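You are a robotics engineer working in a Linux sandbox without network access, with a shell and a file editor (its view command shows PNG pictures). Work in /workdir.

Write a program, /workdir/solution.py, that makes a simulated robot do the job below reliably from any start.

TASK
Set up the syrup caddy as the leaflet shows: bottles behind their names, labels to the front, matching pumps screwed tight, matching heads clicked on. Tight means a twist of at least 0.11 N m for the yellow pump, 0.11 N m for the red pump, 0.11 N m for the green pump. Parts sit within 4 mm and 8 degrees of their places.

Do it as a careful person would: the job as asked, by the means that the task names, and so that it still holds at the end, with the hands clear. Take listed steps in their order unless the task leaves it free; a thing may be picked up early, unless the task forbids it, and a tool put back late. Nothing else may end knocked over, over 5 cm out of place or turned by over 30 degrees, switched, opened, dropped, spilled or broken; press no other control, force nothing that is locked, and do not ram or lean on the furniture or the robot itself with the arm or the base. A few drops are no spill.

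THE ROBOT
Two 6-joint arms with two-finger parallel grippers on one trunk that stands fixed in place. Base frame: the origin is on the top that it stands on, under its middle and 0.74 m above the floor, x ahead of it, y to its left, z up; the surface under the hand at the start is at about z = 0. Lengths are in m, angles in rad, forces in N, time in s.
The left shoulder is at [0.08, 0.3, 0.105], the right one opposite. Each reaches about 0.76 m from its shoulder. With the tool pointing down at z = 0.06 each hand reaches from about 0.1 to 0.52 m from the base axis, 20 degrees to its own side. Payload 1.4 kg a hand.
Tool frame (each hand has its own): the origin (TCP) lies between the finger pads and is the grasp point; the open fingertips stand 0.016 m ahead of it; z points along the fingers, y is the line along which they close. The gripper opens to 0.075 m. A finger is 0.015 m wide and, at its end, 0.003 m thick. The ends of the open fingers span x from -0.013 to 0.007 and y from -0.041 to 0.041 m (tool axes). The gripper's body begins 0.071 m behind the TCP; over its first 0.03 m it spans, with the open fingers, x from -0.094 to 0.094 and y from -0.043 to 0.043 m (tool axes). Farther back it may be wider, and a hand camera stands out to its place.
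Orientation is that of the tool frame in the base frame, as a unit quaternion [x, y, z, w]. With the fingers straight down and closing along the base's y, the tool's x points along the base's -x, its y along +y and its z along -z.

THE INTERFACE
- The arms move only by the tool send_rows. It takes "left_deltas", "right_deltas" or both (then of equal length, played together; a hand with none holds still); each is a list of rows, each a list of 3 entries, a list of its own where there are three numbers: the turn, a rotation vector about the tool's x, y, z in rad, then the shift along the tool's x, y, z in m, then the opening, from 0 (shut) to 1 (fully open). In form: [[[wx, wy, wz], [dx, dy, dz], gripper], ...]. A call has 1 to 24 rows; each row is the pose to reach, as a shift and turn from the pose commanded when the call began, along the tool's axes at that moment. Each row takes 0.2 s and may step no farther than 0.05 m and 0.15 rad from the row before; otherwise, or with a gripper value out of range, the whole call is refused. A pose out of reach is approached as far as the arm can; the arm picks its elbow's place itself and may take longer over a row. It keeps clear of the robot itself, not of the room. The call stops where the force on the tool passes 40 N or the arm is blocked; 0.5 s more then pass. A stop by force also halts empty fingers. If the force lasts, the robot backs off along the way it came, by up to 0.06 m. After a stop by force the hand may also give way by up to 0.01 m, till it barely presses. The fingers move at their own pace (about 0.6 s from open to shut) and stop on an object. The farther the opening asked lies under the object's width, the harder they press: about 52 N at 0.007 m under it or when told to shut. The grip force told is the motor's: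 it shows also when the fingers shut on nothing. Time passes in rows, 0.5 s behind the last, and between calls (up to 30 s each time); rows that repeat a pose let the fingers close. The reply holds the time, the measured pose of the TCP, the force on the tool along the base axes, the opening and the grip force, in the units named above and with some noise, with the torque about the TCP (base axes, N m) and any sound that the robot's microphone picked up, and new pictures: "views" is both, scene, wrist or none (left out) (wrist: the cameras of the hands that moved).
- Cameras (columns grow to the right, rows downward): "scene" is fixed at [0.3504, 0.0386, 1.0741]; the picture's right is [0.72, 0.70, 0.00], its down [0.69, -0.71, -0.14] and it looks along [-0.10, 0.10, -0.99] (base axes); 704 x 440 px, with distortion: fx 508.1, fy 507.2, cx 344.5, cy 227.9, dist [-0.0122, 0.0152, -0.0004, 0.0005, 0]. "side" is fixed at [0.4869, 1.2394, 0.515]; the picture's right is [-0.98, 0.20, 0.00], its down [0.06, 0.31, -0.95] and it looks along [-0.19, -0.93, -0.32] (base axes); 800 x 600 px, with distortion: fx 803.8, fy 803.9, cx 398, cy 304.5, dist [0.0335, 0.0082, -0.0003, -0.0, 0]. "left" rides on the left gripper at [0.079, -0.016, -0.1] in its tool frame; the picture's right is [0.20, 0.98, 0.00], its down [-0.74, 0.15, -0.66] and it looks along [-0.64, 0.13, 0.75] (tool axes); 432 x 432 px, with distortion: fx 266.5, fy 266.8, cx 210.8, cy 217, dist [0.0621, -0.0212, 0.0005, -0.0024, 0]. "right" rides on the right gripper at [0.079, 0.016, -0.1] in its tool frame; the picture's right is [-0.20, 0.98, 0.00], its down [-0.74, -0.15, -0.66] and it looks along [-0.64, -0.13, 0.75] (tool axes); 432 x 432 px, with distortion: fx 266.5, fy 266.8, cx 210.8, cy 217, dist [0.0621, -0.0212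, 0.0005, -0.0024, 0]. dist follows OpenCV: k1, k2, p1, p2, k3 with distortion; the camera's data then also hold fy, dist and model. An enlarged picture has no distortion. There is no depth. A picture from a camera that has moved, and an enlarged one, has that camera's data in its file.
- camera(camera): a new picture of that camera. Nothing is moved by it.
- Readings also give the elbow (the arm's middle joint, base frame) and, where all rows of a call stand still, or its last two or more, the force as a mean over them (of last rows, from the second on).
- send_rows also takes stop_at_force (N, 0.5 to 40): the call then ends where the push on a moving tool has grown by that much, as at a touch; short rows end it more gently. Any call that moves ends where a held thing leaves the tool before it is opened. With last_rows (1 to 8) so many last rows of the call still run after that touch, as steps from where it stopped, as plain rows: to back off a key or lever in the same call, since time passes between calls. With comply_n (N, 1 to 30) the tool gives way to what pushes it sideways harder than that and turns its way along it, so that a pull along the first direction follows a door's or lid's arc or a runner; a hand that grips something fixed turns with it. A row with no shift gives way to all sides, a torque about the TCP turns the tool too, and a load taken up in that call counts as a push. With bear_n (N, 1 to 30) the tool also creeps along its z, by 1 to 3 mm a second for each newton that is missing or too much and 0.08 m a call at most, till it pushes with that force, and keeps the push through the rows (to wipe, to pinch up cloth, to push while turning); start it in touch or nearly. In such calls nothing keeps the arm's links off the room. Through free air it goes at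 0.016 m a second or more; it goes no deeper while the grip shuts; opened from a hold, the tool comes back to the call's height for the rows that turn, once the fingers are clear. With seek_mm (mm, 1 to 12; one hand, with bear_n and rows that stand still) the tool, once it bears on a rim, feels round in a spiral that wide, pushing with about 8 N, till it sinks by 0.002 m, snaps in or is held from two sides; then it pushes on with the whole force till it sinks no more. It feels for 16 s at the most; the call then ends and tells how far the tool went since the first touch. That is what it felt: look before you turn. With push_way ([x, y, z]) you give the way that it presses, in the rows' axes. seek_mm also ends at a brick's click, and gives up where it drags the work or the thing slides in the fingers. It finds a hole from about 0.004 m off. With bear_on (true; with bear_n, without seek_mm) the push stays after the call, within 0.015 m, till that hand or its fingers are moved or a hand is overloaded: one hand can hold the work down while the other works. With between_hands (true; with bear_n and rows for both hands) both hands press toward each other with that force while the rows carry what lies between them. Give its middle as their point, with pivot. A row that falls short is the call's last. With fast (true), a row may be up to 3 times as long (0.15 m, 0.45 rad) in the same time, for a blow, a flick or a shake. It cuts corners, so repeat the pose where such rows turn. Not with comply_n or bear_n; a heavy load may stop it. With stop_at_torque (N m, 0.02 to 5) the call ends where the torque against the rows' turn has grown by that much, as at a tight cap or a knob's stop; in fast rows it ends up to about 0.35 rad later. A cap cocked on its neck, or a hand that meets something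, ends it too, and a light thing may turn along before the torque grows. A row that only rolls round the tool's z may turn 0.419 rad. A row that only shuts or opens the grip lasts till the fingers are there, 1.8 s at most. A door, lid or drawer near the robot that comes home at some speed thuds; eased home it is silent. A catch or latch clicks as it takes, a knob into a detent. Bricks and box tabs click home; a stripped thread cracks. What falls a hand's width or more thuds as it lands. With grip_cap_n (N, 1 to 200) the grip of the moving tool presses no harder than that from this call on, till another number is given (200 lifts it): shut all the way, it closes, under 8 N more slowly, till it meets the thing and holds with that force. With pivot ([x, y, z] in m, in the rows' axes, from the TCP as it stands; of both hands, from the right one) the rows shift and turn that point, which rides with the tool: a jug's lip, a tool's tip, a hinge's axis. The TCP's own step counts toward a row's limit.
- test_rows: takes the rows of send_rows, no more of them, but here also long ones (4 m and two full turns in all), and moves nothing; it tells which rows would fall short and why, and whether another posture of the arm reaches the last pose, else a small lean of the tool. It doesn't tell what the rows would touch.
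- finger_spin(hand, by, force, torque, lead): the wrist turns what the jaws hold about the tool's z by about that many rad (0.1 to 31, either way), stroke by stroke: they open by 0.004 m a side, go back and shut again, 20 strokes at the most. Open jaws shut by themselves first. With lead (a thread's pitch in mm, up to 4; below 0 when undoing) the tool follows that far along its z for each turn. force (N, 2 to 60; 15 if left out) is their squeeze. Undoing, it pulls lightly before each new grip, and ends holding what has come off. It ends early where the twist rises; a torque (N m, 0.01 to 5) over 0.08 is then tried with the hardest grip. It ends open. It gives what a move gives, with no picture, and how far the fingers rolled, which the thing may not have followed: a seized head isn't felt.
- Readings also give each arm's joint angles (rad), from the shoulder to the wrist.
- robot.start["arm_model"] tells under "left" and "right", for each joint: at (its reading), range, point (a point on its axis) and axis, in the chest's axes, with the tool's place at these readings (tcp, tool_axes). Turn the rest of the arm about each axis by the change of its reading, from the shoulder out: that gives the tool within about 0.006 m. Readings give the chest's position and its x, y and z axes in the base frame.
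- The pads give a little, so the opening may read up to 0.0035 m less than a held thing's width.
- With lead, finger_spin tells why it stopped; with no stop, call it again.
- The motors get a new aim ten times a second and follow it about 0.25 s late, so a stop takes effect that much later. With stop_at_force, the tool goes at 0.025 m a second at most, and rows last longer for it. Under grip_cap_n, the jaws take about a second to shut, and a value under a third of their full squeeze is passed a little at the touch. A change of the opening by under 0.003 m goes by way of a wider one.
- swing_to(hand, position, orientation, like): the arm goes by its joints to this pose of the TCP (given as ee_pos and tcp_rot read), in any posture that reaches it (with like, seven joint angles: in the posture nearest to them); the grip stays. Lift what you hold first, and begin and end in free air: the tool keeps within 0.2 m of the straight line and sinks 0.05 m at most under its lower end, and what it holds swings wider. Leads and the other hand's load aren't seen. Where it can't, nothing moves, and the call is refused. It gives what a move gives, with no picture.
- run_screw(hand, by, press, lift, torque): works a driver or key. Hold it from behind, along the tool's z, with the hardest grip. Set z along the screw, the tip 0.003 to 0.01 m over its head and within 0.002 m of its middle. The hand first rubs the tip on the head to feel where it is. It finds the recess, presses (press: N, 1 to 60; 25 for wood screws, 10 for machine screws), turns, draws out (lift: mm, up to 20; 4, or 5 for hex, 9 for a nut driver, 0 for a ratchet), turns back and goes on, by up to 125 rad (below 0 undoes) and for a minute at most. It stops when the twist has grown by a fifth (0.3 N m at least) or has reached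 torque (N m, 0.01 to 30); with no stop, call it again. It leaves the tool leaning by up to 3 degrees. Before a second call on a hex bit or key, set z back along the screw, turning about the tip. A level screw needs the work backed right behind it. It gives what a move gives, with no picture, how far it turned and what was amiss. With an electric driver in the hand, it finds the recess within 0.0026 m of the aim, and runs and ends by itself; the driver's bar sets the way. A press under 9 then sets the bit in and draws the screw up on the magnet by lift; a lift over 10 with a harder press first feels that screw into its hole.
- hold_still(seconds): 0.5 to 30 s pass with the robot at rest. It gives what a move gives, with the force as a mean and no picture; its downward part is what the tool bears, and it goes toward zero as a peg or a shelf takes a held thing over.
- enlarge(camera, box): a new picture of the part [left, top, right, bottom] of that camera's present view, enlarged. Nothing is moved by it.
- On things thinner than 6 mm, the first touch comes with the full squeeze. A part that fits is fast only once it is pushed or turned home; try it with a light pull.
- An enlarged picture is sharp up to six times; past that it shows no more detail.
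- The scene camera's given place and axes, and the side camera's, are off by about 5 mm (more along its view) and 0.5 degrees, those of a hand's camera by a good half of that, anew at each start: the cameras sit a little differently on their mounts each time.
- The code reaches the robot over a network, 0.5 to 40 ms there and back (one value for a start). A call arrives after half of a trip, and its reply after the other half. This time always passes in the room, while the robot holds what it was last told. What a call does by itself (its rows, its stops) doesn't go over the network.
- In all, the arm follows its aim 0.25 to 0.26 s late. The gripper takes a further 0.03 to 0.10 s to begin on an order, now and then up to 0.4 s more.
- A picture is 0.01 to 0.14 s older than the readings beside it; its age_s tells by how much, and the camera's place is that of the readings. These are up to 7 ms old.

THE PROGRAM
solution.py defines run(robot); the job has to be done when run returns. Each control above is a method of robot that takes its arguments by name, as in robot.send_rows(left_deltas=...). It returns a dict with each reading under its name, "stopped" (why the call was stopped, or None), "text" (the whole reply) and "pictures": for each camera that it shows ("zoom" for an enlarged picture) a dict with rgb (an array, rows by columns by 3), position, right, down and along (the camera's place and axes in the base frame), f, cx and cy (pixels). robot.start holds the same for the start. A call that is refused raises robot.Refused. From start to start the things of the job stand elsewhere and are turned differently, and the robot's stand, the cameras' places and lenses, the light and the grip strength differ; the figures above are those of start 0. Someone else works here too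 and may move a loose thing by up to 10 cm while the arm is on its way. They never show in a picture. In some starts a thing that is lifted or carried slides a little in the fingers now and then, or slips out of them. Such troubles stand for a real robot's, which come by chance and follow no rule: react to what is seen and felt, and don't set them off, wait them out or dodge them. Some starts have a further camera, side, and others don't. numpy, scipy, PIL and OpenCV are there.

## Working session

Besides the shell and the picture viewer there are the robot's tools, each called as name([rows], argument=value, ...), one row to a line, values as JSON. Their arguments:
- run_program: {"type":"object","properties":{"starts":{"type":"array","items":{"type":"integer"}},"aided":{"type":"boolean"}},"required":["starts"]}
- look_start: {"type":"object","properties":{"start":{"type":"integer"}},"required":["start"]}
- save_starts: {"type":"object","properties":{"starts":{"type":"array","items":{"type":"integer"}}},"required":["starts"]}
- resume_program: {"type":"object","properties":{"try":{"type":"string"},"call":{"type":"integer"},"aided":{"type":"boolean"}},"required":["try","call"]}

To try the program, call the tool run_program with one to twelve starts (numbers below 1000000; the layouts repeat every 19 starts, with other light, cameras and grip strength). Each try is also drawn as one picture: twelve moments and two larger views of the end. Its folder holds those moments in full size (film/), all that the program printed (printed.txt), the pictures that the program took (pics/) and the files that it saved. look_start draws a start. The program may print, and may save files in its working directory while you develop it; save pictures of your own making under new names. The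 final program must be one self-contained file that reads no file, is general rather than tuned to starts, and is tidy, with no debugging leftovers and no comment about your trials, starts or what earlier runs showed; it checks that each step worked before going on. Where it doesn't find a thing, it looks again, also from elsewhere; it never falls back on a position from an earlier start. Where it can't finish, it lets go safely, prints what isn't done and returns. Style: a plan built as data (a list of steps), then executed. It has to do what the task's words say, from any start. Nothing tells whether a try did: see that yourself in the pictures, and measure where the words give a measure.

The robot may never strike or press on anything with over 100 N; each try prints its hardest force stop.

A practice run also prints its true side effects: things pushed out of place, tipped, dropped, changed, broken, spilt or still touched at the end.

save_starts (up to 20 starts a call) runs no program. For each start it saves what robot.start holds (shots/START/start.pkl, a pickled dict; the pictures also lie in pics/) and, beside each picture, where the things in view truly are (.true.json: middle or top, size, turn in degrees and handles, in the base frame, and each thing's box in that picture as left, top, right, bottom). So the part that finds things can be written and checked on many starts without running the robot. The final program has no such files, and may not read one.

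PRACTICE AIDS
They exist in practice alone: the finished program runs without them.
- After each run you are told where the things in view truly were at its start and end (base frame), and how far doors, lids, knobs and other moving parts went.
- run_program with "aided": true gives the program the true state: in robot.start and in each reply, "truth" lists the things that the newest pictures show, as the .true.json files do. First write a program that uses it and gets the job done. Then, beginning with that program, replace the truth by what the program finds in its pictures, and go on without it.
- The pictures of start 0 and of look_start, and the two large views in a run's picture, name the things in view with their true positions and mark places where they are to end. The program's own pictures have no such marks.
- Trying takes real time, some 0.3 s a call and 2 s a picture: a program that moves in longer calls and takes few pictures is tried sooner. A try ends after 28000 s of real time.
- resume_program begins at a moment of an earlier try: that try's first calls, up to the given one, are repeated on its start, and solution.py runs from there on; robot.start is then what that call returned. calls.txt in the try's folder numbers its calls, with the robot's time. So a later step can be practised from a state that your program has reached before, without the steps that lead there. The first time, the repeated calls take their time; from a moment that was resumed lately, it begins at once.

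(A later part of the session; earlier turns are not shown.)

```bash
cd /workdir; sed -n 1,400p solution.py
```

```text
"""Set up the syrup caddy: bottles behind their names, pumps screwed tight, heads clicked on.

The things are found by fitting their outlines to the cameras' pictures, and the same fits teach the arms' errors.
PLAN, at the end, lists the steps. Each step checks its own result; after a failure the hands are emptied,
the table is looked over anew and what is left of the plan goes on.
"""
import copy
from collections import Counter, namedtuple
from contextlib import suppress
from itertools import islice, permutations, product

import cv2
import numpy as np
from numpy.linalg import inv, norm
from scipy.linalg import block_diag
from scipy.spatial import ConvexHull
from scipy.spatial.transform import Rotation


# ---------------------------------------------------------------- poses

DEG = np.pi / 180
MM = 0.001
UP = np.array([0.0, 0.0, 1.0])


def rot(axis, angle):
    """Rotation matrices about a coordinate axis (0, 1 or 2)."""
    angle = np.asarray(angle, float)
    i, j = (axis + 1) % 3, (axis + 2) % 3
    R = np.zeros(angle.shape + (3, 3))
    R[..., axis, axis] = 1
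    R[..., i, i] = R[..., j, j] = np.cos(angle)
    R[..., j, i] = np.sin(angle)
    R[..., i, j] = -np.sin(angle)
    return R


def pose(R=np.eye(3), p=(0, 0, 0)):
    T = np.zeros(np.broadcast_shapes(np.shape(R)[:-2], np.shape(p)[:-1]) + (4, 4))
    T[..., :3, :3], T[..., :3, 3], T[..., 3, 3] = R, p, 1
    return T


def shift(*xyz):
    return pose(p=np.ravel(xyz))


def upright(p, yaw):
    return pose(rot(2, yaw), p)


def raised(T, height):
    return pose(p=np.multiply.outer(height, UP)) @ T


def spun(at, step=15):
    """A pose in all its turns about its own z, so many degrees apart."""
    return at @ pose(rot(2, np.arange(0, 360, step) * DEG))


def yaw_of(T):
    return np.arctan2(T[1, 0] - T[0, 1], T[0, 0] + T[1, 1])


def level(T):
    return upright(T[:3, 3], yaw_of(T))


def wrap(angle, period=2 * np.pi):
    return (angle + period / 2) % period - period / 2


def unit(v):
    return v / np.maximum(norm(v, axis=-1, keepdims=True), 1e-12)


def place(T, points):
    """Points carried by one pose or by a stack of poses."""
    return points @ np.swapaxes(T[..., :3, :3], -1, -2) + T[..., None, :3, 3]


def nudge(T, twist):
    """T shifted by twist[:3] and turned about its own origin by twist[3:], in outer axes."""
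    return pose(Rotation.from_rotvec(twist[..., 3:]).as_matrix() @ T[:3, :3], T[:3, 3] + twist[..., :3])


def twist(A, B):
    """The nudge that takes A to B."""
    return np.r_[B[:3, 3] - A[:3, 3], Rotation.from_matrix(B[:3, :3] @ A[:3, :3].T).as_rotvec()]


def between(A, B, step=0.02, turn=0.1):
    """Evenly spaced poses after A, up to B."""
    way = twist(A, B)
    count = int(max(norm(way[:3]) / step, norm(way[3:]) / turn)) + 1
    return nudge(A, np.arange(1, count + 1)[:, None] / count * way)


def lever(arm):
    """How a nudge about one point shows at another that lies so far from it."""
    L = np.eye(6)
    L[:3, 3:] = np.cross(np.eye(3), arm).T
    return L


def doubt_between(doubt, A, B):
    """The covariance of pose B as seen from pose A, from the joint covariance of the two."""
    apart = np.c_[-lever(B[:3, 3] - A[:3, 3]), np.eye(6)]
    return apart @ doubt @ apart.T


def spread(xy, z, lean, yaw):
    """Covariance of a nudge, from deviations in mm and degrees."""
    return np.diag(np.r_[np.array([xy, xy, z]) * MM, np.array([lean, lean, yaw]) * DEG] ** 2)


# ---------------------------------------------------------------- what is known, and how surely

class Body:
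    """A frame that rides on its parent, or else stands in the room."""

    def __init__(self, local=None, parent=None):
        self.local, self.parent = local, parent

    @property
    def at(self):
        return self.local if self.parent is None else self.parent.at @ self.local

    def rides_on(self, other):
        return self.parent is not None and (self.parent is other or self.parent.rides_on(other))

    def effect(self):
        """How this body's own errors nudge it, in the room's axes."""
        return np.kron(np.eye(2), np.eye(3) if self.parent is None else self.parent.at[:3, :3])

    def correct(self, error):
        self.local = nudge(self.local, error)


class Belief:
    """One Gaussian over the errors of all bodies: things, cameras and the arms' joints."""

    def __init__(self):
        self.rows, self.P = {}, np.zeros((0, 0))

    def reset(self, body, covariance):
        if body not in self.rows:
            self.rows[body] = np.arange(len(covariance)) + len(self.P)
            self.P = np.pad(self.P, (0, len(covariance)))
        self.fade(self.rows[body], 0.0, covariance)

    def fade(self, rows, kept, covariance):
        self.P[rows] *= kept
        self.P[:, rows] *= kept
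        self.P[np.ix_(rows, rows)] += covariance

    def loosen(self, body, covariance):
        self.fade(self.rows[body], 1.0, covariance)

    def put(self, body, parent, local, covariance):
        body.parent, body.local = parent, local
        self.reset(body, covariance)

    def effects(self, bodies):
        H = np.zeros((len(bodies), 6, len(self.P)))
        for rows, body in zip(H, bodies):
            origin, link = body.at[:3, 3], body
            while link is not None:
                rows[:, self.rows[link]] = lever(origin - link.at[:3, 3]) @ link.effect()
                link = link.parent
        return H.reshape(-1, len(self.P))

    def doubt(self, bodies):
        H = self.effects(bodies)
        return H @ self.P @ H.T + 1e-10 * np.eye(len(H))

    def turn(self, camera, angle, point):
        """Shift the estimates so that a camera sees the point as if it were turned by that rotation vector."""
        ray = point - camera.at[:3, 3]
        seen = np.c_[np.cross(np.eye(3), ray) / (ray @ ray), np.eye(3)]
        doubt = self.doubt([camera])
        self.learn([camera], doubt @ seen.T @ np.linalg.solve(seen @ doubt @ seen.T, angle))

    def learn(self, bodies, nudges, covariance=None):
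        """Take over that these bodies are really nudged so, with that covariance left."""
        H, before = self.effects(bodies), self.doubt(bodies)
        gain = np.linalg.solve(before, H @ self.P).T
        if covariance is not None:
            self.P -= gain @ (before - covariance) @ gain.T
            self.P = (self.P + self.P.T) / 2
        errors = gain @ nudges
        for body, rows in self.rows.items():
            body.correct(errors[rows])


# ---------------------------------------------------------------- shapes of the things

PAINTS = ('yellow', 'red', 'green', 'dark', 'white', 'any')
COLOURS = PAINTS[:3]
OWN = 'own'


class Solid:
    """The convex hull of some points (mm), swollen by a radius. Without a paint it only hides and blocks."""

    def __init__(self, points, paint=None, radius=0.0, trust=1.0, foot=None, turned=False):
        points = np.asarray(points, float) * MM
        self.centre, self.half = (points.max(0) + points.min(0)) / 2, np.ptp(points, axis=0) / 2 + radius * MM
        self.corner = self.half[0] if turned else radius * MM
        hull = ConvexHull(points)
        self.points = points[hull.vertices]
        self.planes = np.unique(hull.equations.round(6), axis=0) - [0, 0, 0, radius * MM]
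        self.paint, self.radius, self.trust = paint, radius * MM, trust
        self.foot = -np.inf if foot is None else foot * MM
        self.middle = self.points.mean(0)
        self.reach = norm(self.points - self.middle, axis=1).max() + self.radius

    def rim(self, eye):
        """Starts and ends of the pieces of the silhouette from that eye."""
        ahead = unit(self.middle - eye)
        across = unit(np.cross(ahead, [0.31, 0.57, 0.76]))
        rays = self.points - eye
        flat = rays @ np.c_[across, np.cross(ahead, across)] / np.maximum(rays @ ahead, 1e-3)[:, None]
        order = cv2.convexHull((flat * 1000).astype(np.float32), returnPoints=False).ravel()
        return self.points[order], self.points[np.roll(order, -1)]

    def distance(self, points):
        """Signed distance to the upright box or cylinder around this solid."""
        out = abs(points - self.centre) - self.half
        x, y = out[:, 0] + self.corner, out[:, 1] + self.corner
        side = np.hypot(np.maximum(x, 0), np.maximum(y, 0)) + np.minimum(np.maximum(x, y), 0) - self.corner
        return np.hypot(np.maximum(side, 0), np.maximum(out[:, 2], 0)) + np.minimum(np.maximum(side, out[:, 2]), 0)

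    def hides(self, eye, points, margin):
        """Whether the sight line from the eye to each point passes through this solid."""
        height = self.planes[:, :3] @ eye + self.planes[:, 3] - margin
        slope = (points - eye) @ self.planes[:, :3].T
        cut = -height / np.where(abs(slope) < 1e-12, 1e-12, slope)
        enter = np.where(slope < 0, cut, 0).max(1)
        leave = np.where(slope >= 0, cut, 1).min(1)
        return (enter < leave) & (enter < 1)


def block(x, y, z, paint=None, radius=0.0, **more):
    corners = [(a, b, c) for a in (x[0] + radius, x[1] - radius) for b in (y[0] + radius, y[1] - radius)
               for c in (z[0] + radius, z[1] - radius)]
    return Solid(corners, paint, radius, **more)


def lathe(profile, paint=None, radius=0.0, sides=32, **more):
    """A round solid from (radius, height) pairs."""
    turn = np.arange(sides) * 2 * np.pi / sides
    rings = [np.c_[r * np.cos(turn), r * np.sin(turn), np.full(sides, z)] for r, z in profile]
    return Solid(np.vstack(rings), paint, radius, turned=True, **more)


class Frame:
    """A closed line (mm) on a face, anticlockwise as seen from outside: a label, a plate or a pocket's rim."""

    def __init__(self, corners, paint, trust=1.0, least=0.15):
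        self.points = np.asarray(corners, float) * MM
        self.middle = self.points.mean(0)
        self.facing = unit(np.cross(self.points[1] - self.points[0], self.points[2] - self.points[1]))
        self.paint, self.trust, self.least, self.radius, self.foot = paint, trust, least, 0.0, -np.inf

    def rim(self, eye):
        seen = len(self.points) if unit(eye - self.middle) @ self.facing > self.least else 0
        return self.points[:seen], np.roll(self.points, -1, 0)[:seen]


def plate(x, y, z, paint, **more):
    return Frame([(x[0], y, z[0]), (x[1], y, z[0]), (x[1], y, z[1]), (x[0], y, z[1])], paint, **more)


def patch(x, y, z, paint, **more):
    return Frame([(x[0], y[0], z), (x[1], y[0], z), (x[1], y[1], z), (x[0], y[1], z)], paint, **more)


def ring(r, z, paint, facing=1, **more):
    turn = facing * np.arange(32) * np.pi / 16
    return Frame(np.c_[r * np.cos(turn), r * np.sin(turn), np.full(32, z)], paint, **more)


# Every thing has z up and its front (names, label, spout) toward -y.
SLOT_PITCH = 0.09
SLOT_FLOOR = 0.009
PUMP_LOOSE = 0.116
PUMP_TIGHT = 0.110
HEAD_SEAT = 0.0355
HEAD_HEIGHT = 0.021
STAND_HEIGHT = 0.112
STAND_PITCH = 0.062
LEAFLET_LEAN = 30 * DEG

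SHAPES = {
    'caddy': [block((-135, 135), (-40, 40), (0, 36), 'dark', 1.5, foot=5)]
    + [patch((x - 27.2, x + 27.2), (-27.2, 27.2), 35.8, 'any', trust=0.3) for x in (-90, 0, 90)]
    + [plate((x - 36, x + 36), -40.3, (9.6, 32), 'any', trust=0.5, least=0.25) for x in (-90, 0, 90)],
    'bottle': [block((-24.6, 24.6), (-24.6, 24.6), (0.3, 90), OWN, 6.0, trust=0.5),
               lathe([(22, 90), (14, 106)]), lathe([(13, 106), (13, 124)], 'any', trust=0.3),
               ring(16.5, 109.7, 'any', trust=0.5), ring(13, 124, 'any', trust=0.5), ring(10.5, 124, 'any', trust=0.5),
               Frame([(-21, -24.7, 85), (21, -24.7, 85), (24.7, -21, 85), (24.7, 21, 85), (21, 24.7, 85),
                      (-21, 24.7, 85), (-24.7, 21, 85), (-24.7, -21, 85)], OWN, trust=0.5, least=0.85)],
    'pump': [lathe([(17.3, 0), (17.3, 18.5), (15.8, 20)], OWN),
             lathe([(8.5, 20), (8.5, 35.5)], 'any', trust=0.5),
             lathe([(4.5, 35.5), (4.5, 44), (3, 46)], 'any', trust=0.5),
             lathe([(8.5, 0), (8.5, -12), (2.75, -24)]),
             lathe([(2.75, -24), (2.75, -89), (1.8, -92)], 'any', sides=16)],
    'head': [lathe([(11.9, 0), (11.9, 19), (10.3, 20.8)], OWN),
             block((-3.8, 3.8), (-35.9, -8), (12.3, 19.2), OWN, 1.5), ring(6, 0, 'any', facing=-1, least=0.5)],
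    'stand': [block((-100, 100), (-25, 25), (109, 112), 'any'), block((-100, 100), (-40, 40), (0, 3), 'any'),
              block((-100, -97), (-25, 25), (3, 109), 'any'), block((97, 100), (-25, 25), (3, 109), 'any')],
    'leaflet': [block((-210, 210), (0, 3), (0, 305), 'white')],
    'wall': [block((-1500, 1500), (115, 300), (0, 900))],
    'foot': [lathe([(42, 0), (42, 140)]), block((-40, 40), (-100, 100), (0, 6))],
    'post': [lathe([(50, 0), (50, 105)]), lathe([(34, 105), (34, 150)])],
    'pole': [lathe([(24, 0), (24, 900)], sides=12)],
    'upper arm': [block((-38, 38), (-45, 45), (-35, 300))],
    'forearm': [block((-35, 280), (-40, 40), (-35, 95))],
    'wrist': [block((-35, 102), (-36, 36), (-38, 38)), block((-35, 50), (-40, 40), (30, 108))],
    'hand': [block((-94, 10), (-62, 62), (-88, -50)), block((-76, -12), (-32, 32), (-170, -85)),
             block((-50, 8), (-52, 52), (-50, 16)), block((-15, 105), (-36, 36), (-132, -85))],
}

# How things rest on the table after a fall, each about the point where it is best taken.
FALLEN = {
    'lying bottle': pose(rot(1, 90 * DEG), (-0.066, 0, 0.0246)),
    'lying pump': pose(rot(1, 87 * DEG), (-0.0125, 0, 0.017)),
    'left-side head': pose(rot(0, 13 * DEG) @ rot(1, 90 * DEG), (-0.0104, 0, 0.0119)),
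    'right-side head': pose(rot(0, 13 * DEG) @ rot(1, -90 * DEG), (0.0104, 0, 0.0119)),
    'upturned head': pose(rot(1, 180 * DEG), (0, 0, 0.0208)),
}


class Thing(Body):
    """A body with the shape of some kind of thing, in some colour; its stance is its kind unless it has fallen."""

    def __init__(self, kind, colour=None, local=None, parts=None):
        super().__init__(local)
        self.kind, self.colour, self.stance = kind, colour, kind
        self.parts = SHAPES[kind] if parts is None else parts
        self.name, self.origin = f'{colour} {kind}' if colour else kind, None

    def moved(self, at, stance=None):
        twin = Thing(self.kind, self.colour, at, self.parts)
        twin.stance = stance or self.stance
        return twin

    def rest(self):
        """Its pose when it rests on the table's origin."""
        return FALLEN.get(self.stance, np.eye(4))

    def resting(self, at):
        """That pose of it, rid of any lean that its stance doesn't have."""
        return level(at @ inv(self.rest())) @ self.rest()

    def solids(self):
        return [part for part in self.parts if isinstance(part, Solid)]

    def outline(self, eye, step, others=()):
        """Points on the edges seen from the eye, their outward normals, paints and trusts."""
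        at = self.at
        local = place(inv(at), eye[None])[0]
        found = [np.zeros((0, 9))]
        for part in self.parts:
            if part.paint is None:
                continue
            starts, ends = part.rim(local)
            if not len(starts):
                continue
            lengths = norm(ends - starts, axis=1)
            passed = np.cumsum(lengths)
            count = int(np.clip(passed[-1] / step, 12, 240))
            along = (np.arange(count) + 0.5) * passed[-1] / count
            k = np.searchsorted(passed, along)
            tangents = unit(ends - starts)[k]
            points = ends[k] - tangents * (passed[k] - along)[:, None]
            normals = unit(np.cross(tangents, points - local))
            normals *= np.sign(((points - part.middle) * normals).sum(1))[:, None]
            points = points + part.radius * normals
            seen = points[:, 2] > part.foot
            paints = np.full(count, PAINTS.index(self.colour if part.paint == OWN else part.paint))
            trusts = np.full(count, part.trust)
            for solid in self.solids():
                if solid is not part and solid.paint is not None:
                    seen &= ~solid.hides(local, points + 0.0012 * unit(local - points), 0.0)
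                    if solid.paint == part.paint == OWN:
                        same = solid.hides(local, local + 2 * (points - local), 0.0005)
                        paints[same], trusts[same] = PAINTS.index('any'), 0.1 * part.trust
            found.append(np.c_[points, normals, paints, trusts, np.full(count, self.parts.index(part))][seen])
        rows = np.vstack(found)
        points, normals = place(at, rows[:, :3]), rows[:, 3:6] @ at[:3, :3].T
        seen = ~hidden(eye, points, others)
        return points[seen], normals[seen], rows[seen, 6].astype(int), rows[seen, 7], rows[seen, 8].astype(int)


def fingers(opening):
    """The fingers and their rails as the hand's camera sees them."""
    tip = [(-6.2, 0, 16), (-6.2, 2, 16), (6, 0, 16), (6, 2.8, 16), (-40.3, 1, -25), (-40.3, 3, -25), (6.4, 1, -25),
```

run_program(starts=[200,201,202])

```text
start 200: the program ran to its end; ended at 823 s after 538 calls; force stops 0; side effects: none; picture: runs/045_start200/film.png
truly, at the start (base frame, m): small vanilla bottle middle [0.454, 0.32, 0.062], turned -128.0 degrees; small cherry bottle middle [0.452, 0.089, 0.062], turned -18.0 degrees; small mint bottle middle [0.541, 0.256, 0.062], turned -138.0 degrees; yellow pump middle [0.258, -0.069, 0.089], turned -166.0 degrees; yellow pump head middle [0.094, 0.058, 0.011], turned -147.0 degrees; red pump middle [0.378, -0.04, 0.089], turned -166.0 degrees; red pump head middle [0.13, 0.109, 0.011], turned -141.0 degrees; green pump middle [0.318, -0.054, 0.089], turned -166.0 degrees; green pump head middle [0.172, -0.133, 0.011], turned -118.0 degrees; syrup caddy middle [0.315, 0.145, 0.018], turned -135.0 degrees; pump stand middle [0.318, -0.054, 0.056], turned -166.0 degrees; syrup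 leaflet middle [0.54, -0.143, 0.133], turned -139.0 degrees
truly, at the end (base frame, m): small vanilla bottle middle [0.379, 0.208, 0.071], turned -136.0 degrees; small cherry bottle middle [0.315, 0.145, 0.071], turned -136.0 degrees; small mint bottle middle [0.251, 0.081, 0.071], turned -137.0 degrees; yellow pump middle [0.379, 0.208, 0.096], turned -118.0 degrees; yellow pump head middle [0.371, 0.217, 0.165], turned -135.0 degrees; red pump middle [0.315, 0.145, 0.096], turned -149.0 degrees; red pump head middle [0.307, 0.153, 0.165], turned -136.0 degrees; green pump middle [0.251, 0.081, 0.096], turned -167.0 degrees; green pump head middle [0.242, 0.09, 0.165], turned -135.0 degrees; syrup leaflet middle [0.54, -0.143, 0.133], turned -139.0 degrees; pump stand middle [0.318, -0.054, 0.056], turned -166.0 degrees
The caddy is set up.

start 201: the program ran to its end; ended at 849 s after 549 calls; force stops 0; side effects: none; picture: runs/045_start201/film.png
truly, at the start (base frame, m): small vanilla bottle middle [0.435, 0.341, 0.062], turned 114.0 degrees; small cherry bottle middle [0.46, 0.127, 0.062], turned 12.0 degrees; small mint bottle middle [0.558, 0.165, 0.062], turned -98.0 degrees; yellow pump middle [0.306, -0.13, 0.089], turned -115.0 degrees; yellow pump head middle [0.126, 0.092, 0.011], turned -142.0 degrees; red pump middle [0.358, -0.018, 0.089], turned -115.0 degrees; red pump head middle [0.159, -0.04, 0.011], turned -143.0 degrees; green pump middle [0.332, -0.074, 0.089], turned -115.0 degrees; green pump head middle [0.156, -0.114, 0.011], turned -146.0 degrees; syrup caddy middle [0.315, 0.145, 0.018], turned -135.0 degrees; pump stand middle [0.332, -0.074, 0.056], turned -115.0 degrees; syrup leaflet middle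 [0.578, -0.107, 0.133], turned -131.0 degrees
truly, at the end (base frame, m): small vanilla bottle middle [0.378, 0.209, 0.071], turned -138.0 degrees; small cherry bottle middle [0.315, 0.145, 0.071], turned -137.0 degrees; small mint bottle middle [0.251, 0.081, 0.071], turned -137.0 degrees; yellow pump middle [0.378, 0.209, 0.096], turned -78.0 degrees; yellow pump head middle [0.37, 0.217, 0.165], turned -135.0 degrees; red pump middle [0.315, 0.145, 0.096], turned -107.0 degrees; red pump head middle [0.306, 0.153, 0.165], turned -135.0 degrees; green pump middle [0.251, 0.081, 0.096], turned -109.0 degrees; green pump head middle [0.242, 0.089, 0.165], turned -135.0 degrees; pump stand middle [0.332, -0.074, 0.056], turned -115.0 degrees; syrup leaflet middle [0.578, -0.107, 0.133], turned -131.0 degrees
The caddy is set up.

start 202: the program ran to its end; ended at 912 s after 643 calls; force stops 0; side effects: none; picture: runs/045_start202/film.png
truly, at the start (base frame, m): small vanilla bottle middle [0.48, 0.287, 0.062], turned -92.0 degrees; small cherry bottle middle [0.441, 0.043, 0.062], turned -128.0 degrees; small mint bottle middle [0.559, 0.165, 0.062], turned -134.0 degrees; yellow pump middle [0.242, -0.122, 0.089], turned -139.0 degrees; yellow pump head middle [0.151, 0.059, 0.011], turned -178.0 degrees; red pump middle [0.335, -0.04, 0.089], turned -139.0 degrees; red pump head middle [0.113, -0.002, 0.011], turned -133.0 degrees; green pump middle [0.289, -0.081, 0.089], turned -139.0 degrees; green pump head middle [0.137, -0.097, 0.011], turned -142.0 degrees; pump stand middle [0.289, -0.081, 0.056], turned -139.0 degrees; syrup caddy middle [0.315, 0.145, 0.018], turned -135.0 degrees; syrup leaflet middle [0.501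, -0.192, 0.133], turned -132.0 degrees
truly, at the end (base frame, m): small vanilla bottle middle [0.379, 0.208, 0.071], turned -136.0 degrees; small cherry bottle middle [0.315, 0.144, 0.071], turned -136.0 degrees; small mint bottle middle [0.251, 0.081, 0.071], turned -136.0 degrees; yellow pump middle [0.379, 0.208, 0.096], turned -90.0 degrees; yellow pump head middle [0.37, 0.217, 0.165], turned -135.0 degrees; red pump middle [0.315, 0.144, 0.096], turned -121.0 degrees; red pump head middle [0.306, 0.153, 0.165], turned -136.0 degrees; green pump middle [0.251, 0.081, 0.096], turned -135.0 degrees; green pump head middle [0.243, 0.09, 0.165], turned -134.0 degrees; syrup leaflet middle [0.501, -0.192, 0.133], turned -132.0 degrees
The caddy is set up.
```

View /workdir/runs/045_start202/film.png

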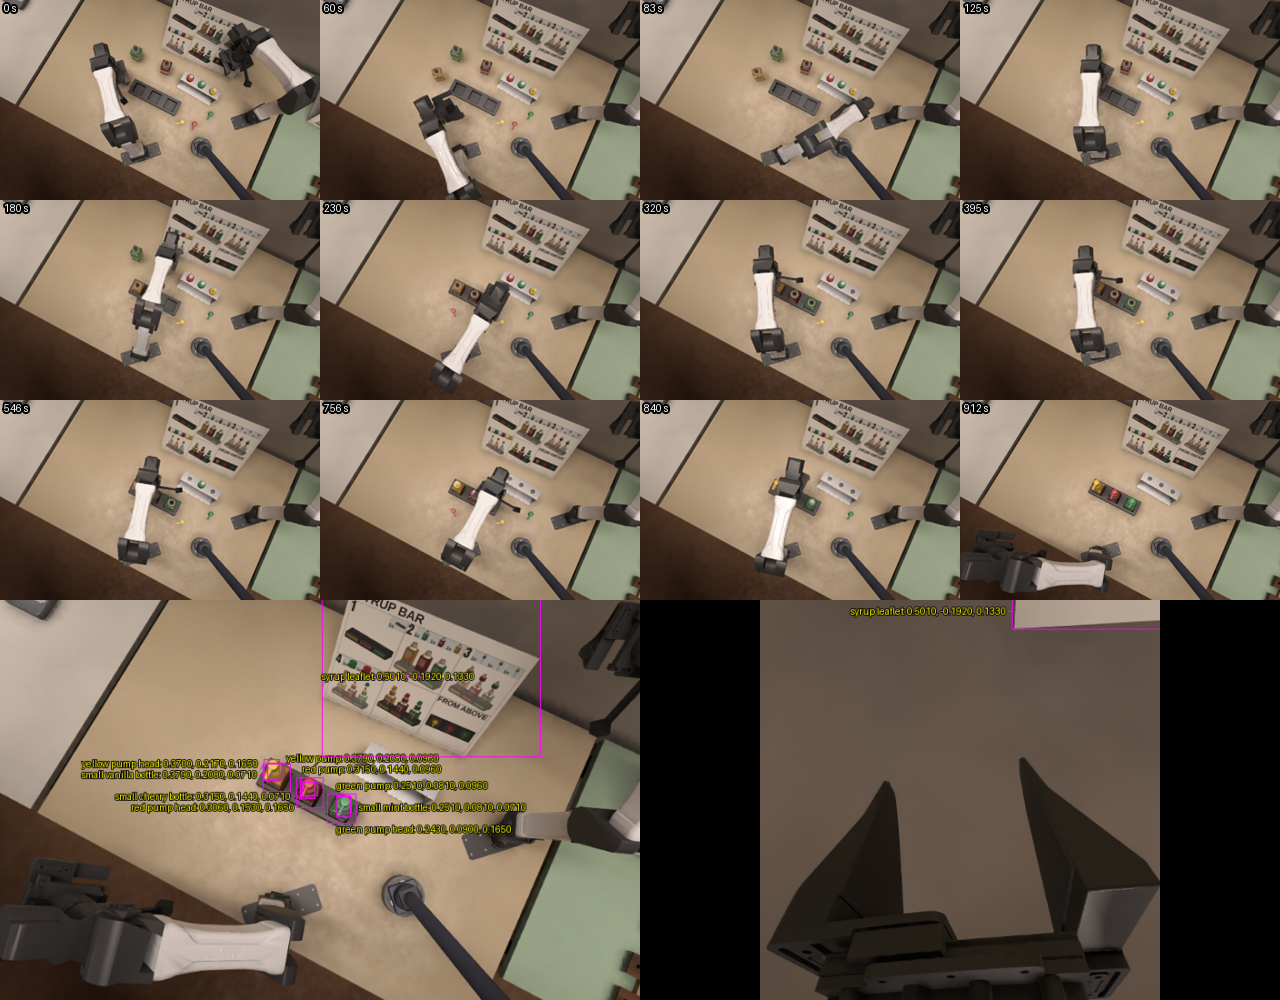

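```bash
cd /workdir; for s in 200 201 202; do echo == $s; cat runs/045_start$s/printed.txt; ls runs/045_start$s; done; sed -n 400,900p solution.py
```

```text
== 200
The caddy is set up.
calls.txt
film
film.png
pics
printed.txt
solution.py
== 201
The caddy is set up.
calls.txt
film
film.png
pics
printed.txt
solution.py
== 202
The caddy is set up.
calls.txt
film
film.png
pics
printed.txt
solution.py
    tip = [(-6.2, 0, 16), (-6.2, 2, 16), (6, 0, 16), (6, 2.8, 16), (-40.3, 1, -25), (-40.3, 3, -25), (6.4, 1, -25),
           (6.4, 10, -25), (4.4, 10, -25)]
    root = [(-34, 1, -18), (-34, 5, -18), (6.4, 1, -18), (6.4, 9, -18), (-70, 2, -55), (-70, 12, -55), (9, 2, -55),
            (9, 24, -55)]
    parts = [block((-94, 12), (-70, 70), (-85, -53))]
    for side in (-1, 1):
        tip_at, root_at = ((np.array(points) + [0, opening / MM / 2, 0]) * [1, side, 1] for points in (tip, root))
        parts += [Solid(tip_at, 'dark', foot=-16), Solid(root_at)]
    return parts


def corners(thing):
    return place(thing.at, np.vstack([solid.points for solid in thing.solids()]))


def hidden(eye, points, things, margin=0.001):
    """Whether any of the things stands between the eye and each point."""
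    covered = np.zeros(len(points), bool)
    rays = unit(points - eye)
    for thing in things:
        at = thing.at
        back = inv(at)
        local_eye, local_points = place(back, eye[None])[0], place(back, points)
        for solid in thing.solids():
            near = norm(np.cross(rays, place(at, solid.middle[None])[0] - eye), axis=1) < solid.reach + margin
            if near.any():
                covered[near] |= solid.hides(local_eye, local_points[near], margin)
    return covered


# ---------------------------------------------------------------- fitting outlines to pictures

# How each paint shows in the logarithms of red, green and blue.
PAINT_AXES = np.array([[0.4, 0.6, -1.0], [1.0, -0.8, -0.2], [-1.0, 1.0, 0.0], [-0.2, -0.2, -0.2], [-1.3, 0.1, 1.5],
                       [0.33, 0.33, 0.33]], np.float32)
WHITE, ANY = PAINTS.index('white'), PAINTS.index('any')
LEAST_POINTS = 12


def logs(rgb):
    return np.log(rgb + np.float32(14))


class View:
    """A picture without distortion, and the pose that its camera reports."""

    def __init__(self, picture):
        self.f, self.centre = picture['f'], np.array([picture['cx'], picture['cy']])
        self.rgb = picture['rgb']
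        self.size = np.array(self.rgb.shape[1::-1])
        if picture.get('dist') is not None:
            lens = np.array([[self.f, 0, picture['cx']], [0, self.f, picture['cy']], [0, 0, 1]])
            given = lens.copy()
            given[1, 1] = picture.get('fy', self.f)
            maps = cv2.initUndistortRectifyMap(given, np.array(picture['dist'], float), None, lens,
                                               tuple(self.size), cv2.CV_32FC1)
            self.rgb = cv2.remap(self.rgb, *maps, cv2.INTER_CUBIC, borderMode=cv2.BORDER_REPLICATE)
        self.smooth = cv2.GaussianBlur(self.rgb.astype(np.float32), (0, 0), 0.8)
        axes = np.array([picture['right'], picture['down'], picture['along']]).T
        self.told = pose(Rotation.from_matrix(axes).as_matrix(), picture['position'])
        self.slopes = {}

    def remade(self, rgb, f, centre):
        view = copy.copy(self)
        view.rgb, view.f, view.centre, view.size, view.slopes = rgb, f, centre, np.array(rgb.shape[1::-1]), {}
        view.smooth = cv2.GaussianBlur(rgb.astype(np.float32), (0, 0), 0.8)
        return view

    def around(self, pixels, border):
        """The part of the view around these pixels."""
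        low = np.clip(pixels.min(0) - border, 0, self.size - 8).astype(int)
        high = np.clip(pixels.max(0) + border, low + 8, self.size).astype(int)
        return self.remade(self.rgb[low[1]:high[1], low[0]:high[0]], self.f, self.centre - low)

    def patched(self, parts, zoom):
        """The view blown up, with enlarged views of its parts laid over it."""
        rgb = cv2.resize(self.rgb, None, fx=zoom, fy=zoom, interpolation=cv2.INTER_CUBIC)
        f, centre = self.f * zoom, (self.centre + 0.5) * zoom - 0.5
        for part in parts:
            warp = np.c_[np.eye(2) * f / part.f, centre - part.centre * f / part.f]
            below = cv2.warpAffine(rgb, warp, tuple(part.size), flags=cv2.WARP_INVERSE_MAP, borderMode=cv2.BORDER_REPLICATE)
            matched = cv2.convertScaleAbs(part.rgb, alpha=below.mean() / part.rgb.mean())
            cv2.warpAffine(matched, warp, rgb.shape[1::-1], rgb, cv2.INTER_LINEAR, cv2.BORDER_TRANSPARENT)
        return self.remade(rgb, f, centre)

    def pixels(self, camera, points):
        local = (points - camera[:3, 3]) @ camera[:3, :3]
        return local[..., :2] / np.maximum(local[..., 2:], 1e-5) * self.f + self.centre

    def inside(self, pixels, border=2):
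        return ((pixels >= border) & (pixels < self.size - 1 - border)).all(-1)

    def span(self, camera, at, length):
        """The angle that a length at that pose spans, with some pixels added."""
        return length / norm(at[:3, 3] - camera[:3, 3]) + 1.5 / self.f

    def shows(self, camera, points, others):
        """Whether each point lies in the picture and is hidden by none of the other things."""
        return self.inside(self.pixels(camera, points), 4) & ~hidden(camera[:3, 3], points, others)

    def nearest(self, pixels, stride=1):
        column, row = np.moveaxis(np.clip(np.rint(pixels / stride), 0, (self.size - 1) // stride).astype(int), -1, 0)
        return row, column

    def sample(self, pixels):
        pixels = pixels.astype(np.float32)
        return cv2.remap(self.smooth, pixels[..., 0], pixels[..., 1], cv2.INTER_LINEAR,
                         borderMode=cv2.BORDER_REPLICATE)

    def edges(self, pixels, normals, paints, reach):
        """Offsets along each normal, and how much each offset looks like a step off that paint."""
        offsets = np.arange(-np.ceil(reach) - 2.5, np.ceil(reach) + 2.6, 0.5)
        line = pixels[:, None] + offsets[:, None] * normals[:, None]
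        side = 1.5 * normals[:, None, ::-1] * [1, -1]
        colours = (self.sample(line - side) + self.sample(line) + self.sample(line + side)) / 3
        tone = np.einsum('nsc,nc->ns', logs(colours), PAINT_AXES[paints])
        fitting = np.where(paints[:, None] == ANY, 1, np.clip((tone[:, :-8] - tone[:, 8:]) / 0.15, 0, 1))
        steep = norm(colours[:, 5:-3] - colours[:, 3:-5], axis=-1)
        before, here, after = steep[:, :-2], steep[:, 1:-1], steep[:, 2:]
        peak = (here > before) & (here >= after)
        exact = offsets[5:-5] + 0.25 * (before - after) / np.minimum(before - 2 * here + after, -1e-6)
        return np.where(peak, exact, 0), peak * fitting[:, 1:-1] * here ** 2 / (here ** 2 + 7.0 ** 2), here

    def agreement(self, pixels, normals, paints, blur):
        """How well the picture shows an edge of that paint and direction at each of these pixels (0 to 1)."""
        stride = max(int(blur / 1.4), 1)
        if blur not in self.slopes:
            tones = cv2.GaussianBlur(logs(self.smooth), (0, 0), blur)[::stride, ::stride] @ PAINT_AXES.T
            slopes = np.stack(np.gradient(tones, axis=(1, 0)), -1) * np.float32(2.5 * np.hypot(blur, 1.2) / stride)
            tinted = norm(slopes[:, :, WHITE], axis=-1) > norm(slopes[:, :, ANY], axis=-1)
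            slopes[tinted, ANY], self.slopes[blur] = slopes[tinted, WHITE], slopes
        slope = self.slopes[blur][(*self.nearest(pixels, stride), paints)]
        fall = -(slope * normals).sum(-1)
        fall = np.where(paints == ANY, abs(fall), fall)
        steep = norm(slope, axis=-1) + 1e-6
        return np.clip(fall / steep, 0, 1) ** 4 * steep / (steep + 0.12) * self.inside(pixels)


def image_normals(camera, normals):
    return unit((normals @ camera[:3, :3])[..., :2])


class Fit:
    """The poses of a camera and of things that put the things' outlines on the edges in its views.

    doubt is the joint covariance of the poses given; reach is how far off, in rad, an edge may be at most.
    With guess, a pose of the first thing, the fit begins there.
    support tells for each thing the share of its edge points that were met; merit rates the whole fit likewise.
    """

    def __init__(self, views, camera, things, doubt, others, reach, guess=None):
        self.camera, self.things = camera, [thing.moved(thing.at) for thing in things]
        first, prior = [camera] + [thing.at for thing in things], inv(doubt)
        self.covariance, self.doubt, self.reach = doubt, doubt, reach
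        self.support, self.merit = {thing.name: 0.0 for thing in things}, 0.0
        if guess is not None:
            self.things[0].local = guess
        self.nudges = self.moved_from(first)
        for span in (1.0, 0.5, 0.25, 0.1):
            if not self.gather(views, others, span):
                break
            step = self.solve(prior, self.nudges)
            self.camera = nudge(self.camera, step[:6])
            for i, thing in enumerate(self.things, 1):
                thing.correct(step[6 * i:6 * i + 6])
            self.nudges = self.moved_from(first)

    def moved_from(self, poses):
        return np.concatenate([twist(a, b) for a, b in zip(poses, [self.camera] + [thing.at for thing in self.things])])

    def gather(self, views, others, span):
        """Edge candidates around every outline point, and how the poses move those points."""
        eye, self.batches = self.camera[:3, 3], []
        sharpest = sorted(views, key=lambda view: -view.f)
        for i, thing in enumerate(self.things, 1):
            gap = max(5 * norm(thing.at[:3, 3] - eye) / sharpest[0].f, 0.0012)
            blockers = [other for other in self.things if other is not thing] + list(others)
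            points, normals, paints, trusts, parts = thing.outline(eye, gap, blockers)
            left = np.ones(len(points), bool)
            for view in sharpest:
                pixels = view.pixels(self.camera, points)
                use = left & view.inside(pixels, 4)
                left &= ~use
                if not use.any():
                    continue
                P, N = points[use], normals[use]
                depth = (P - eye) @ self.camera[:3, 2]
                scale = view.f / depth / norm((N @ self.camera[:3, :3])[:, :2], axis=1)
                J = np.zeros((len(P), 6 * len(self.things) + 6))
                J[:, :6] = -np.c_[N, np.cross(P - eye, N)]
                J[:, 6 * i:6 * i + 6] = np.c_[N, np.cross(P - thing.at[:3, 3], N)]
                noise = np.hypot(0.45, 0.00012 * scale)
                unsure = 3 * np.sqrt(((J @ self.doubt) * J).sum(1)) + 0.0015
                reach = np.maximum(span * np.minimum(unsure * scale, self.reach * view.f), 4 * noise)
                found = view.edges(pixels[use], image_normals(self.camera, N), paints[use], reach.max())
                self.batches.append(dict(name=thing.name, J=J * scale[:, None], edges=found, noise=noise, reach=reach,
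                                         trust=trusts[use], part=parts[use], view=view, points=P, normals=N, scale=scale))
        return bool(self.batches)

    def solve(self, prior, moved):
        """A robust least-squares step; each round picks the edge nearest to where the outline then lies."""
        step = np.zeros(len(moved))
        for tight in (0.6, 0.45, 0.35, 0.28, 0.22):
            A, b = prior.copy(), -prior @ moved
            for batch in self.batches:
                offsets, likeness, steep = batch['edges']
                width = np.maximum(tight * batch['reach'], 1.5 * batch['noise'])
                miss = offsets - (batch['J'] @ step)[:, None]
                merit = likeness * steep ** 0.5 / (1 + (miss / width[:, None]) ** 2)
                pick = np.arange(len(miss)), merit.argmax(1)
                batch['miss'], batch['like'] = miss[pick], likeness[pick]
                weight = batch['trust'] * batch['like'] / (1 + (miss[pick] / width) ** 2) ** 2 / batch['noise'] ** 2 / 6
                A += (batch['J'].T * weight) @ batch['J']
                b += (batch['J'].T * weight) @ offsets[pick]
            step = np.linalg.solve(A, b)
        self.covariance = inv(A)
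        names = np.concatenate([[batch['name']] * len(batch['miss']) for batch in self.batches])
        trust, like, miss, noise = (np.concatenate([batch[key] for batch in self.batches])
                                    for key in ('trust', 'like', 'miss', 'noise'))
        for name in set(names):
            mine = trust * (names == name)
            self.support[name] = mine @ ((like > 0.35) & (abs(miss) < 3 * noise)) / max(mine.sum(), LEAST_POINTS)
        self.merit = trust @ (np.minimum(like / 0.5, 1) / (1 + (miss / noise / 2.5) ** 4)) / max(trust.sum(), LEAST_POINTS)
        return step


def sharpest_view(views, camera, point):
    """The most enlarged view that shows the point."""
    return max(views, key=lambda view: view.f * view.inside(view.pixels(camera, point)))


def likely_poses(view, camera, thing, others, starts, doubt, keep=3):
    """Of the poses that doubt scatters round each start, a few different ones that agree best with the view."""
    eye, random, found = camera[:3, 3], np.random.default_rng(0), []
    scale = view.f / norm(starts[0][:3, 3] - eye)
    marks, gap = np.vstack([solid.points[::5] for solid in thing.solids()]), max(5 / scale, 0.002)
    width = np.sqrt(np.linalg.eigvalsh(doubt[:3, :3]).max()) * scale
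    for start in starts:
        near = view.around(view.pixels(camera, place(start, marks)), 4 * width + 30)
        points, normals, paints, trusts, _ = thing.moved(start).outline(eye, gap, others)
        use = near.inside(near.pixels(camera, points), -10)
        shown = use.sum() / max(len(thing.moved(start).outline(eye, gap)[0]), 1)
        use &= np.cumsum(use) % (use.sum() // 160 + 1) == 0
        if not use.any():
            continue
        points, normals, paints, trusts = points[use], image_normals(camera, normals[use]), paints[use], trusts[use]
        nudges = np.zeros((1, 6))
        for share, count in ((1.3, 900), (0.4, 400), (0.15, 300)):
            nudges = np.resize(nudges, (count, 6)) + share * random.multivariate_normal(np.zeros(6), doubt, count)
            pixels = near.pixels(camera, place(nudge(start, nudges) @ inv(start), points))
            blur = 2.0 ** np.clip(np.floor(np.log2(0.3 * share * width)), 0, 3)
            scores = near.agreement(pixels, normals, paints, blur) @ trusts / max(trusts.sum(), LEAST_POINTS)
            best = distinct(pixels, scores, 2 * blur, 12)
            nudges = nudges[best]
        found += [(score * shown / (0.7 * shown + 0.3), nudge(start, way)) for score, way in zip(scores[best], nudges)]
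    if not found:
        return []
    scores, poses = map(np.array, zip(*found))
    return list(poses[distinct(view.pixels(camera, place(poses, marks)), scores, max(3, 0.001 * scale), keep)])


def open_pixels(view, camera, things):
    """A mask of the view that leaves out its rim and these things."""
    mask = np.zeros(view.size[::-1], np.uint8)
    mask[2:-2, 2:-2] = 1
    for thing in things:
        for solid in thing.solids():
            points = place(thing.at, solid.middle + (solid.points - solid.middle) * (1 + solid.radius / solid.half.min()))
            depths = (points - camera[:3, 3]) @ camera[:3, 2]
            if (depths > 0.02).sum() > 2:
                hull = cv2.convexHull(view.pixels(camera, points[depths > 0.02]).astype(np.int32))
                cv2.fillConvexPoly(mask, hull, 0)
                cv2.polylines(mask, [hull], True, 0, int(0.008 * view.f / depths.max()) + 1)
    return mask


def sweep(view, camera, thing, spots, stances, step, mask, keep):
    """Of all the stances at all the spots, a step apart, a few different ones whose outlines agree best with the view."""
    eye, found = camera[:3, 3], []
    distance = np.median(norm(spots - eye, axis=1))
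    blur = max(np.round(0.45 * step * view.f / distance), 1)
    cells = np.floor(spots[:, :2] / (0.18 * distance)) @ [1, 1000]
    for cell in np.unique(cells):
        mine = spots[cells == cell]
        middle = mine.mean(0)
        for stance in stances:
            points, normals, paints, trusts, _ = thing.moved(shift(middle) @ stance).outline(eye, step)
            use = slice(None, None, len(points) // 70 + 1)
            pixels = view.pixels(camera, points[use] + (mine - middle)[:, None])
            weights = mask[view.nearest(pixels)] * trusts[use]
            agreed = (view.agreement(pixels, image_normals(camera, normals[use]), paints[use], blur) * weights).sum(1)
            scores = agreed / (0.7 * weights.sum(1) + 0.3 * trusts[use].sum())
            found += [(scores[k], shift(mine[k]) @ stance) for k in np.argsort(-scores)[:3]]
    scores, poses = map(np.array, zip(*found))
    marks = view.pixels(camera, place(poses, thing.solids()[0].points[::4]))
    return list(poses[distinct(marks, scores, 2.5 * step * view.f / distance, keep)])


def sweep_print(view, camera, thing, spots, stances, step, mask, keep):
    """Like sweep, for the leaflet: the poses in which its face covers most fine print and least plain ground."""
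    grey = cv2.GaussianBlur(view.rgb.astype(np.float32).mean(2), (0, 0), view.f / 650)
    detail = abs(grey - cv2.GaussianBlur(grey, (0, 0), view.f / 200)) / np.maximum(grey, np.median(grey))
    busy = np.minimum(cv2.blur((detail > 0.035).astype(np.float32), (round(view.f / 72),) * 2) / 0.3, 1)
    busy = np.where(mask, busy - 0.5, 0)
    face = thing.parts[0].centre + thing.parts[0].half * np.mgrid[-0.93:0.93:14j, 0:1, -0.9:0.9:10j].reshape(3, -1).T
    poses = pose(p=spots)[:, None] @ stances
    poses = poses[(poses[..., :3, 1] * unit(spots)[:, None]).sum(-1) > 0]
    scores = np.concatenate([busy[view.nearest(view.pixels(camera, place(some, face)))].mean(1)
                             for some in np.array_split(poses, 20)])
    best = distinct(place(poses, face[::9]), scores, 2.5 * step, keep)
    return [poses[k] for k in best if scores[k] > max(0.7 * scores.max(), 0.0)]


def distinct(pixels, scores, apart, count):
    """Indices of the best sets of pixels that lie some way from each other."""
    chosen, order = [], np.argsort(-scores)[:40 * count]
    while len(order) and len(chosen) < count:
        chosen.append(order[0])
        order = order[norm(pixels[order] - pixels[order[0]], axis=-1).mean(1) > apart]
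    return chosen


def aim_camera(view, camera, things, others, reach, roll):
    """The camera turned, within reach and roll (rad), so that the things' outlines agree best with the view."""
    eye = camera[:3, 3]
    rows = [thing.outline(eye, 8 * norm(thing.at[:3, 3] - eye) / view.f,
                          [other for other in things if other is not thing] + list(others)) for thing in things]
    points, normals, paints, trusts = (np.concatenate([row[k] for row in rows]) for k in range(4))
    use = view.inside(view.pixels(camera, points), -0.5 * reach * view.f)
    if not use.any():
        return camera
    use &= np.cumsum(use) % (use.sum() // 350 + 1) == 0
    blur = max(1.5, round(reach * view.f / 12))
    steps = np.arange(-reach, reach * 1.01, 1.5 * blur / view.f)
    rolls = np.linspace(-roll, roll, 2 * int(roll * 120 / blur) + 1) if roll * 120 >= blur else [0.0]
    turns = np.stack(np.meshgrid(steps, steps, rolls), -1).reshape(-1, 3)
    turns = Rotation.from_rotvec(turns).as_matrix()
    local = ((points[use] - eye) @ camera[:3, :3]) @ turns
    pixels = local[..., :2] / np.maximum(local[..., 2:], 1e-3) * view.f + view.centre
    score = view.agreement(pixels, image_normals(camera, normals[use]), paints[use], blur) @ trusts[use]
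    return camera @ pose(turns[score.argmax()])


# ---------------------------------------------------------------- reading labels and names

LABELLED = 0.25
COLOURED = {'bottle': 0.16, 'pump': 0.23, 'head': 0.35}
HUES = np.array([[0.25, 1.0], [1.15, 0.15], [-0.55, 0.45], [0.05, 0.05]])
TINTS = np.array([[0.15, 0.99], [0.98, -0.17], [-0.93, 0.37]])


def face_colours(views, camera, at, depth, xs, zs, others):
    """The colours on a grid (mm) over the face toward -y of a frame, or None if the views don't show it well."""
    x, z = np.meshgrid(xs, zs)
    points = place(at, np.c_[x.ravel(), np.full(x.size, -depth), z.ravel()] * MM)
    view, eye = sharpest_view(views, camera, points.mean(0)), camera[:3, 3]
    pixels = view.pixels(camera, points)
    if unit(eye - points.mean(0)) @ -at[:3, 1] < 0.25 or norm(pixels[-len(xs)] - pixels[0]) < 0.35 * np.ptp(zs):
        return None
    if (view.inside(pixels) & ~hidden(eye, points, others, 0.002)).mean() < 0.85:
        return None
    return logs(view.sample(pixels.reshape(*x.shape, 2)))


def label_score(views, camera, bottle, face, others):
    """How much a face of the bottle looks like a white field between two coloured bands; nan if it isn't seen."""
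    at = bottle.at @ pose(rot(2, face * np.pi / 2))
    colours = face_colours(views, camera, at, 25, np.arange(-14, 15, 2), np.arange(30, 76), others)
    if colours is None:
        return np.nan
    tone = np.convolve(np.median(colours @ PAINT_AXES[COLOURS.index(bottle.colour)], 1), np.ones(3) / 3, 'same')
    slips = np.arange(-3, 4)
    return np.minimum(tone[6 + slips] - tone[13 + slips], tone[40 + slips] - tone[33 + slips]).max()


def hue_of(colours):
    """The index of the nearest of the three colours and grey, for logarithms of red, green and blue."""
    return norm(-np.diff(colours)[..., None, :] - HUES, axis=-1).argmin(-1)


def has_colour(view, camera, thing, others, table):
    """Whether the thing's own colour, rather than another or the table's, lies just inside its outline."""
    points, normals, paints, *_ = thing.outline(camera[:3, 3], 0.002, others)
    pixels = view.pixels(camera, (points - 0.0025 * normals)[paints < len(COLOURS)])
    pixels = pixels[view.inside(pixels)]
    if not len(pixels):
        return False
    tints = (np.diff(table) - np.diff(logs(view.sample(pixels[None])[0]))) @ TINTS.T
    shares = np.bincount(tints.argmax(1), tints.max(1) > 0.17, len(COLOURS)) / len(pixels)
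    return COLOURS[shares.argmax()] == thing.colour and shares.max() > COLOURED[thing.kind]


def plate_colours(views, camera, caddy, side, others):
    """What each of the three places for a name shows on one long side of the caddy: a hue, or -1 if it isn't seen."""
    at = caddy.at @ pose(rot(2, side * np.pi))
    found = [face_colours(views, camera, at, 40, np.arange(-32, 33, 4) + x, np.arange(12, 31, 2), others)
             for x in (-90, 0, 90)]
    return np.array([-1 if colours is None else np.bincount(hue_of(colours).ravel()).argmax() for colours in found])


# ---------------------------------------------------------------- the arms

SHOULDERS = {'left': (0.06, 0.3, 0.105), 'right': (0.06, -0.3, 0.105)}
JOINT_AXES = (2, 1, 1, 1, 0, 2)
JOINT_PLACES = ((0, 0, 0), (0.02, 0, 0), (0, 0, 0.264), (0.245, 0, 0.06), (0, 0, -0.074), (0, 0, 0))
JOINT_ZEROS = np.array([0, 0, 90, 90, 0, 0]) * DEG
LOWEST = np.array([-2.58, -1.535, 0.42, -1.535, -1.535, -2.059])
HIGHEST = np.array([2.58, 2.059, 3.054, 1.535, 1.535, 2.059])
TOOL = pose(np.diag([-1.0, 1.0, -1.0]), (-0.044, 0, -0.1663))
FULL_OPENING = 0.075
FULL_SQUEEZE = 200
STICKING = np.array([0.18, 0.55, 0.45, 0.22, 0.32, 0.18]) * DEG
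SAGGING = np.array([0.15, 0.4, 0.4, 0.3, 0.3, 0.15]) * DEG
STIFFNESS = np.array([80, 80, 80, 10, 10, 10.0])
JOINT_OFFSETS = np.array([0.6, 0.8, 0.8, 3.0, 3.0, 3.5]) * DEG
JOINT_PLAY = np.array([0.15, 0.15, 0.15, 0.25, 0.25, 0.25]) * DEG
# The robot keeps these points of a hand (its body, its camera) so far from the cores of the two arm bases and the post.
GUARDED = np.array([(-0.018, 0, -0.077), (0.079, 0, -0.1)])
CORES = np.array([(0.06, 0.3, 0), (0.06, -0.3, 0), (0, 0, 0)])[:, None]
CORE_SIZES = np.array([(0, 0.021, 0.075), (0, 0.021, 0.075), (0, 0, 0.13)])[:, None]
KEPT_OFF = np.array([(0.133, 0.09), (0.133, 0.09), (0.125, 0.095)])


def link_frames(shoulder, q):
    """The frames of the six links and of the tool, for one posture or many."""
    frames = [shoulder]
    for joint, (axis, at) in enumerate(zip(JOINT_AXES, JOINT_PLACES)):
        frames.append(frames[-1] @ pose(rot(axis, q[..., joint] - JOINT_ZEROS[joint]), at))
    return frames[1:] + [frames[-1] @ TOOL]


def solve_joints(shoulder, tool):
    """The posture with the elbow up that puts the tool there; not a number where it is too far."""
    wrist = inv(shoulder) @ tool @ inv(TOOL)
    x, y, z = np.moveaxis(wrist[..., :3, 3], -1, 0)
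    heading = np.arctan2(y, x)
    R = rot(2, -heading) @ wrist[..., :3, :3]
    pitch = np.arctan2(R[..., 0, 2], R[..., 2, 2])
    out, up = np.hypot(x, y) - 0.02 + 0.074 * np.sin(pitch), z + 0.074 * np.cos(pitch)
    upper, fore = 0.264, np.hypot(0.245, 0.06)
    cosine = (out ** 2 + up ** 2 - upper ** 2 - fore ** 2) / (2 * upper * fore)
    bend = np.where(abs(cosine) < 0.995, np.arccos(np.clip(cosine, -1, 1)), np.nan)
    lift = np.arctan2(out, up) - np.arctan2(fore * np.sin(bend), upper + fore * np.cos(bend))
    elbow = bend + np.arctan2(0.06, 0.245)
    return np.stack([heading, lift, elbow, pitch + np.pi - lift - elbow, np.arcsin(np.clip(-R[..., 1, 2], -1, 1)),
                     np.arctan2(R[..., 1, 0], R[..., 1, 1])], -1)


def slack(q):
    """How far a posture keeps from the joints' ends."""
    return np.nan_to_num(np.minimum(q - LOWEST, HIGHEST - q).min(-1), nan=-1.0)


def tool_pose(p, yaw, tilt):
    """Fingers down, closing level and across the heading yaw, and tilted forward along it."""
    return pose(rot(2, yaw) @ rot(1, -np.asarray(tilt)) @ TOOL[:3, :3], p)


class Trouble(Exception):
    """A step can't go on as planned."""


class Lead:
    """How far each motor's aim has to lie beyond its joint: a sag that drifts, and friction along the way it turns."""

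    def __init__(self):
        self.parts, self.way = np.c_[np.zeros(6), STICKING], np.zeros(6)
        self.P = np.c_[SAGGING, 0.3 * STICKING][:, :, None] ** 2 * np.eye(2)

    def ahead(self, step):
        self.way = np.where(abs(step) > 0.0005, np.sign(step), self.way)
        self.P[:, 0, 0] += SAGGING ** 2 * norm(step)
        return self.parts[:, 0] + self.parts[:, 1] * self.way

    def load(self):
        self.P[:, 0, 0] += (2 * SAGGING) ** 2

    def learn(self, lead):
        H = np.c_[np.ones(6), self.way]
        PH = np.einsum('jab,jb->ja', self.P, H)
        gain = PH / ((PH * H).sum(1) + (0.12 * STICKING) ** 2 + (1 - abs(self.way)) * STICKING ** 2)[:, None]
        self.parts += gain * (lead - (self.parts * H).sum(1))[:, None]
        self.parts = np.clip(self.parts, np.c_[np.full(6, -0.05), 0.3 * STICKING], np.c_[np.full(6, 0.05), 2.5 * STICKING])
        self.P -= gain[:, :, None] * PH[:, None]
        self.P += np.c_[0.1 * SAGGING, 0.04 * STICKING][:, :, None] ** 2 * np.eye(2)


class Arm(Body):
    """One arm. As a body it is the true tool frame: the joint readings plus the errors learnt from pictures."""

    def __init__(self, robot, hand, belief):
        self.robot, self.hand, self.belief = robot, hand, belief
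        self.home, self.side = shift(SHOULDERS[hand]), 1 if hand == 'left' else -1
        self.parent, self.errors, self.q = Body(self.home), np.zeros(12), None
        self.lead, self.asked, self.gap, self.heard, self.parked = Lead(), FULL_OPENING, None, '', False
        self.camera, self.fingers = Body(), Thing('fingers', parts=[])
        self.lens, self.refused = View(robot.start['pictures'][hand]), np.zeros((0, 4, 4))
        self.foot = Thing('foot', local=shift(self.home[:3, 3] * [1, 1, 0]))
        belief.reset(self.parent, spread(6, 4, 0.5, 0.3))
        belief.reset(self, np.eye(12))
        self.read(robot.start)
```

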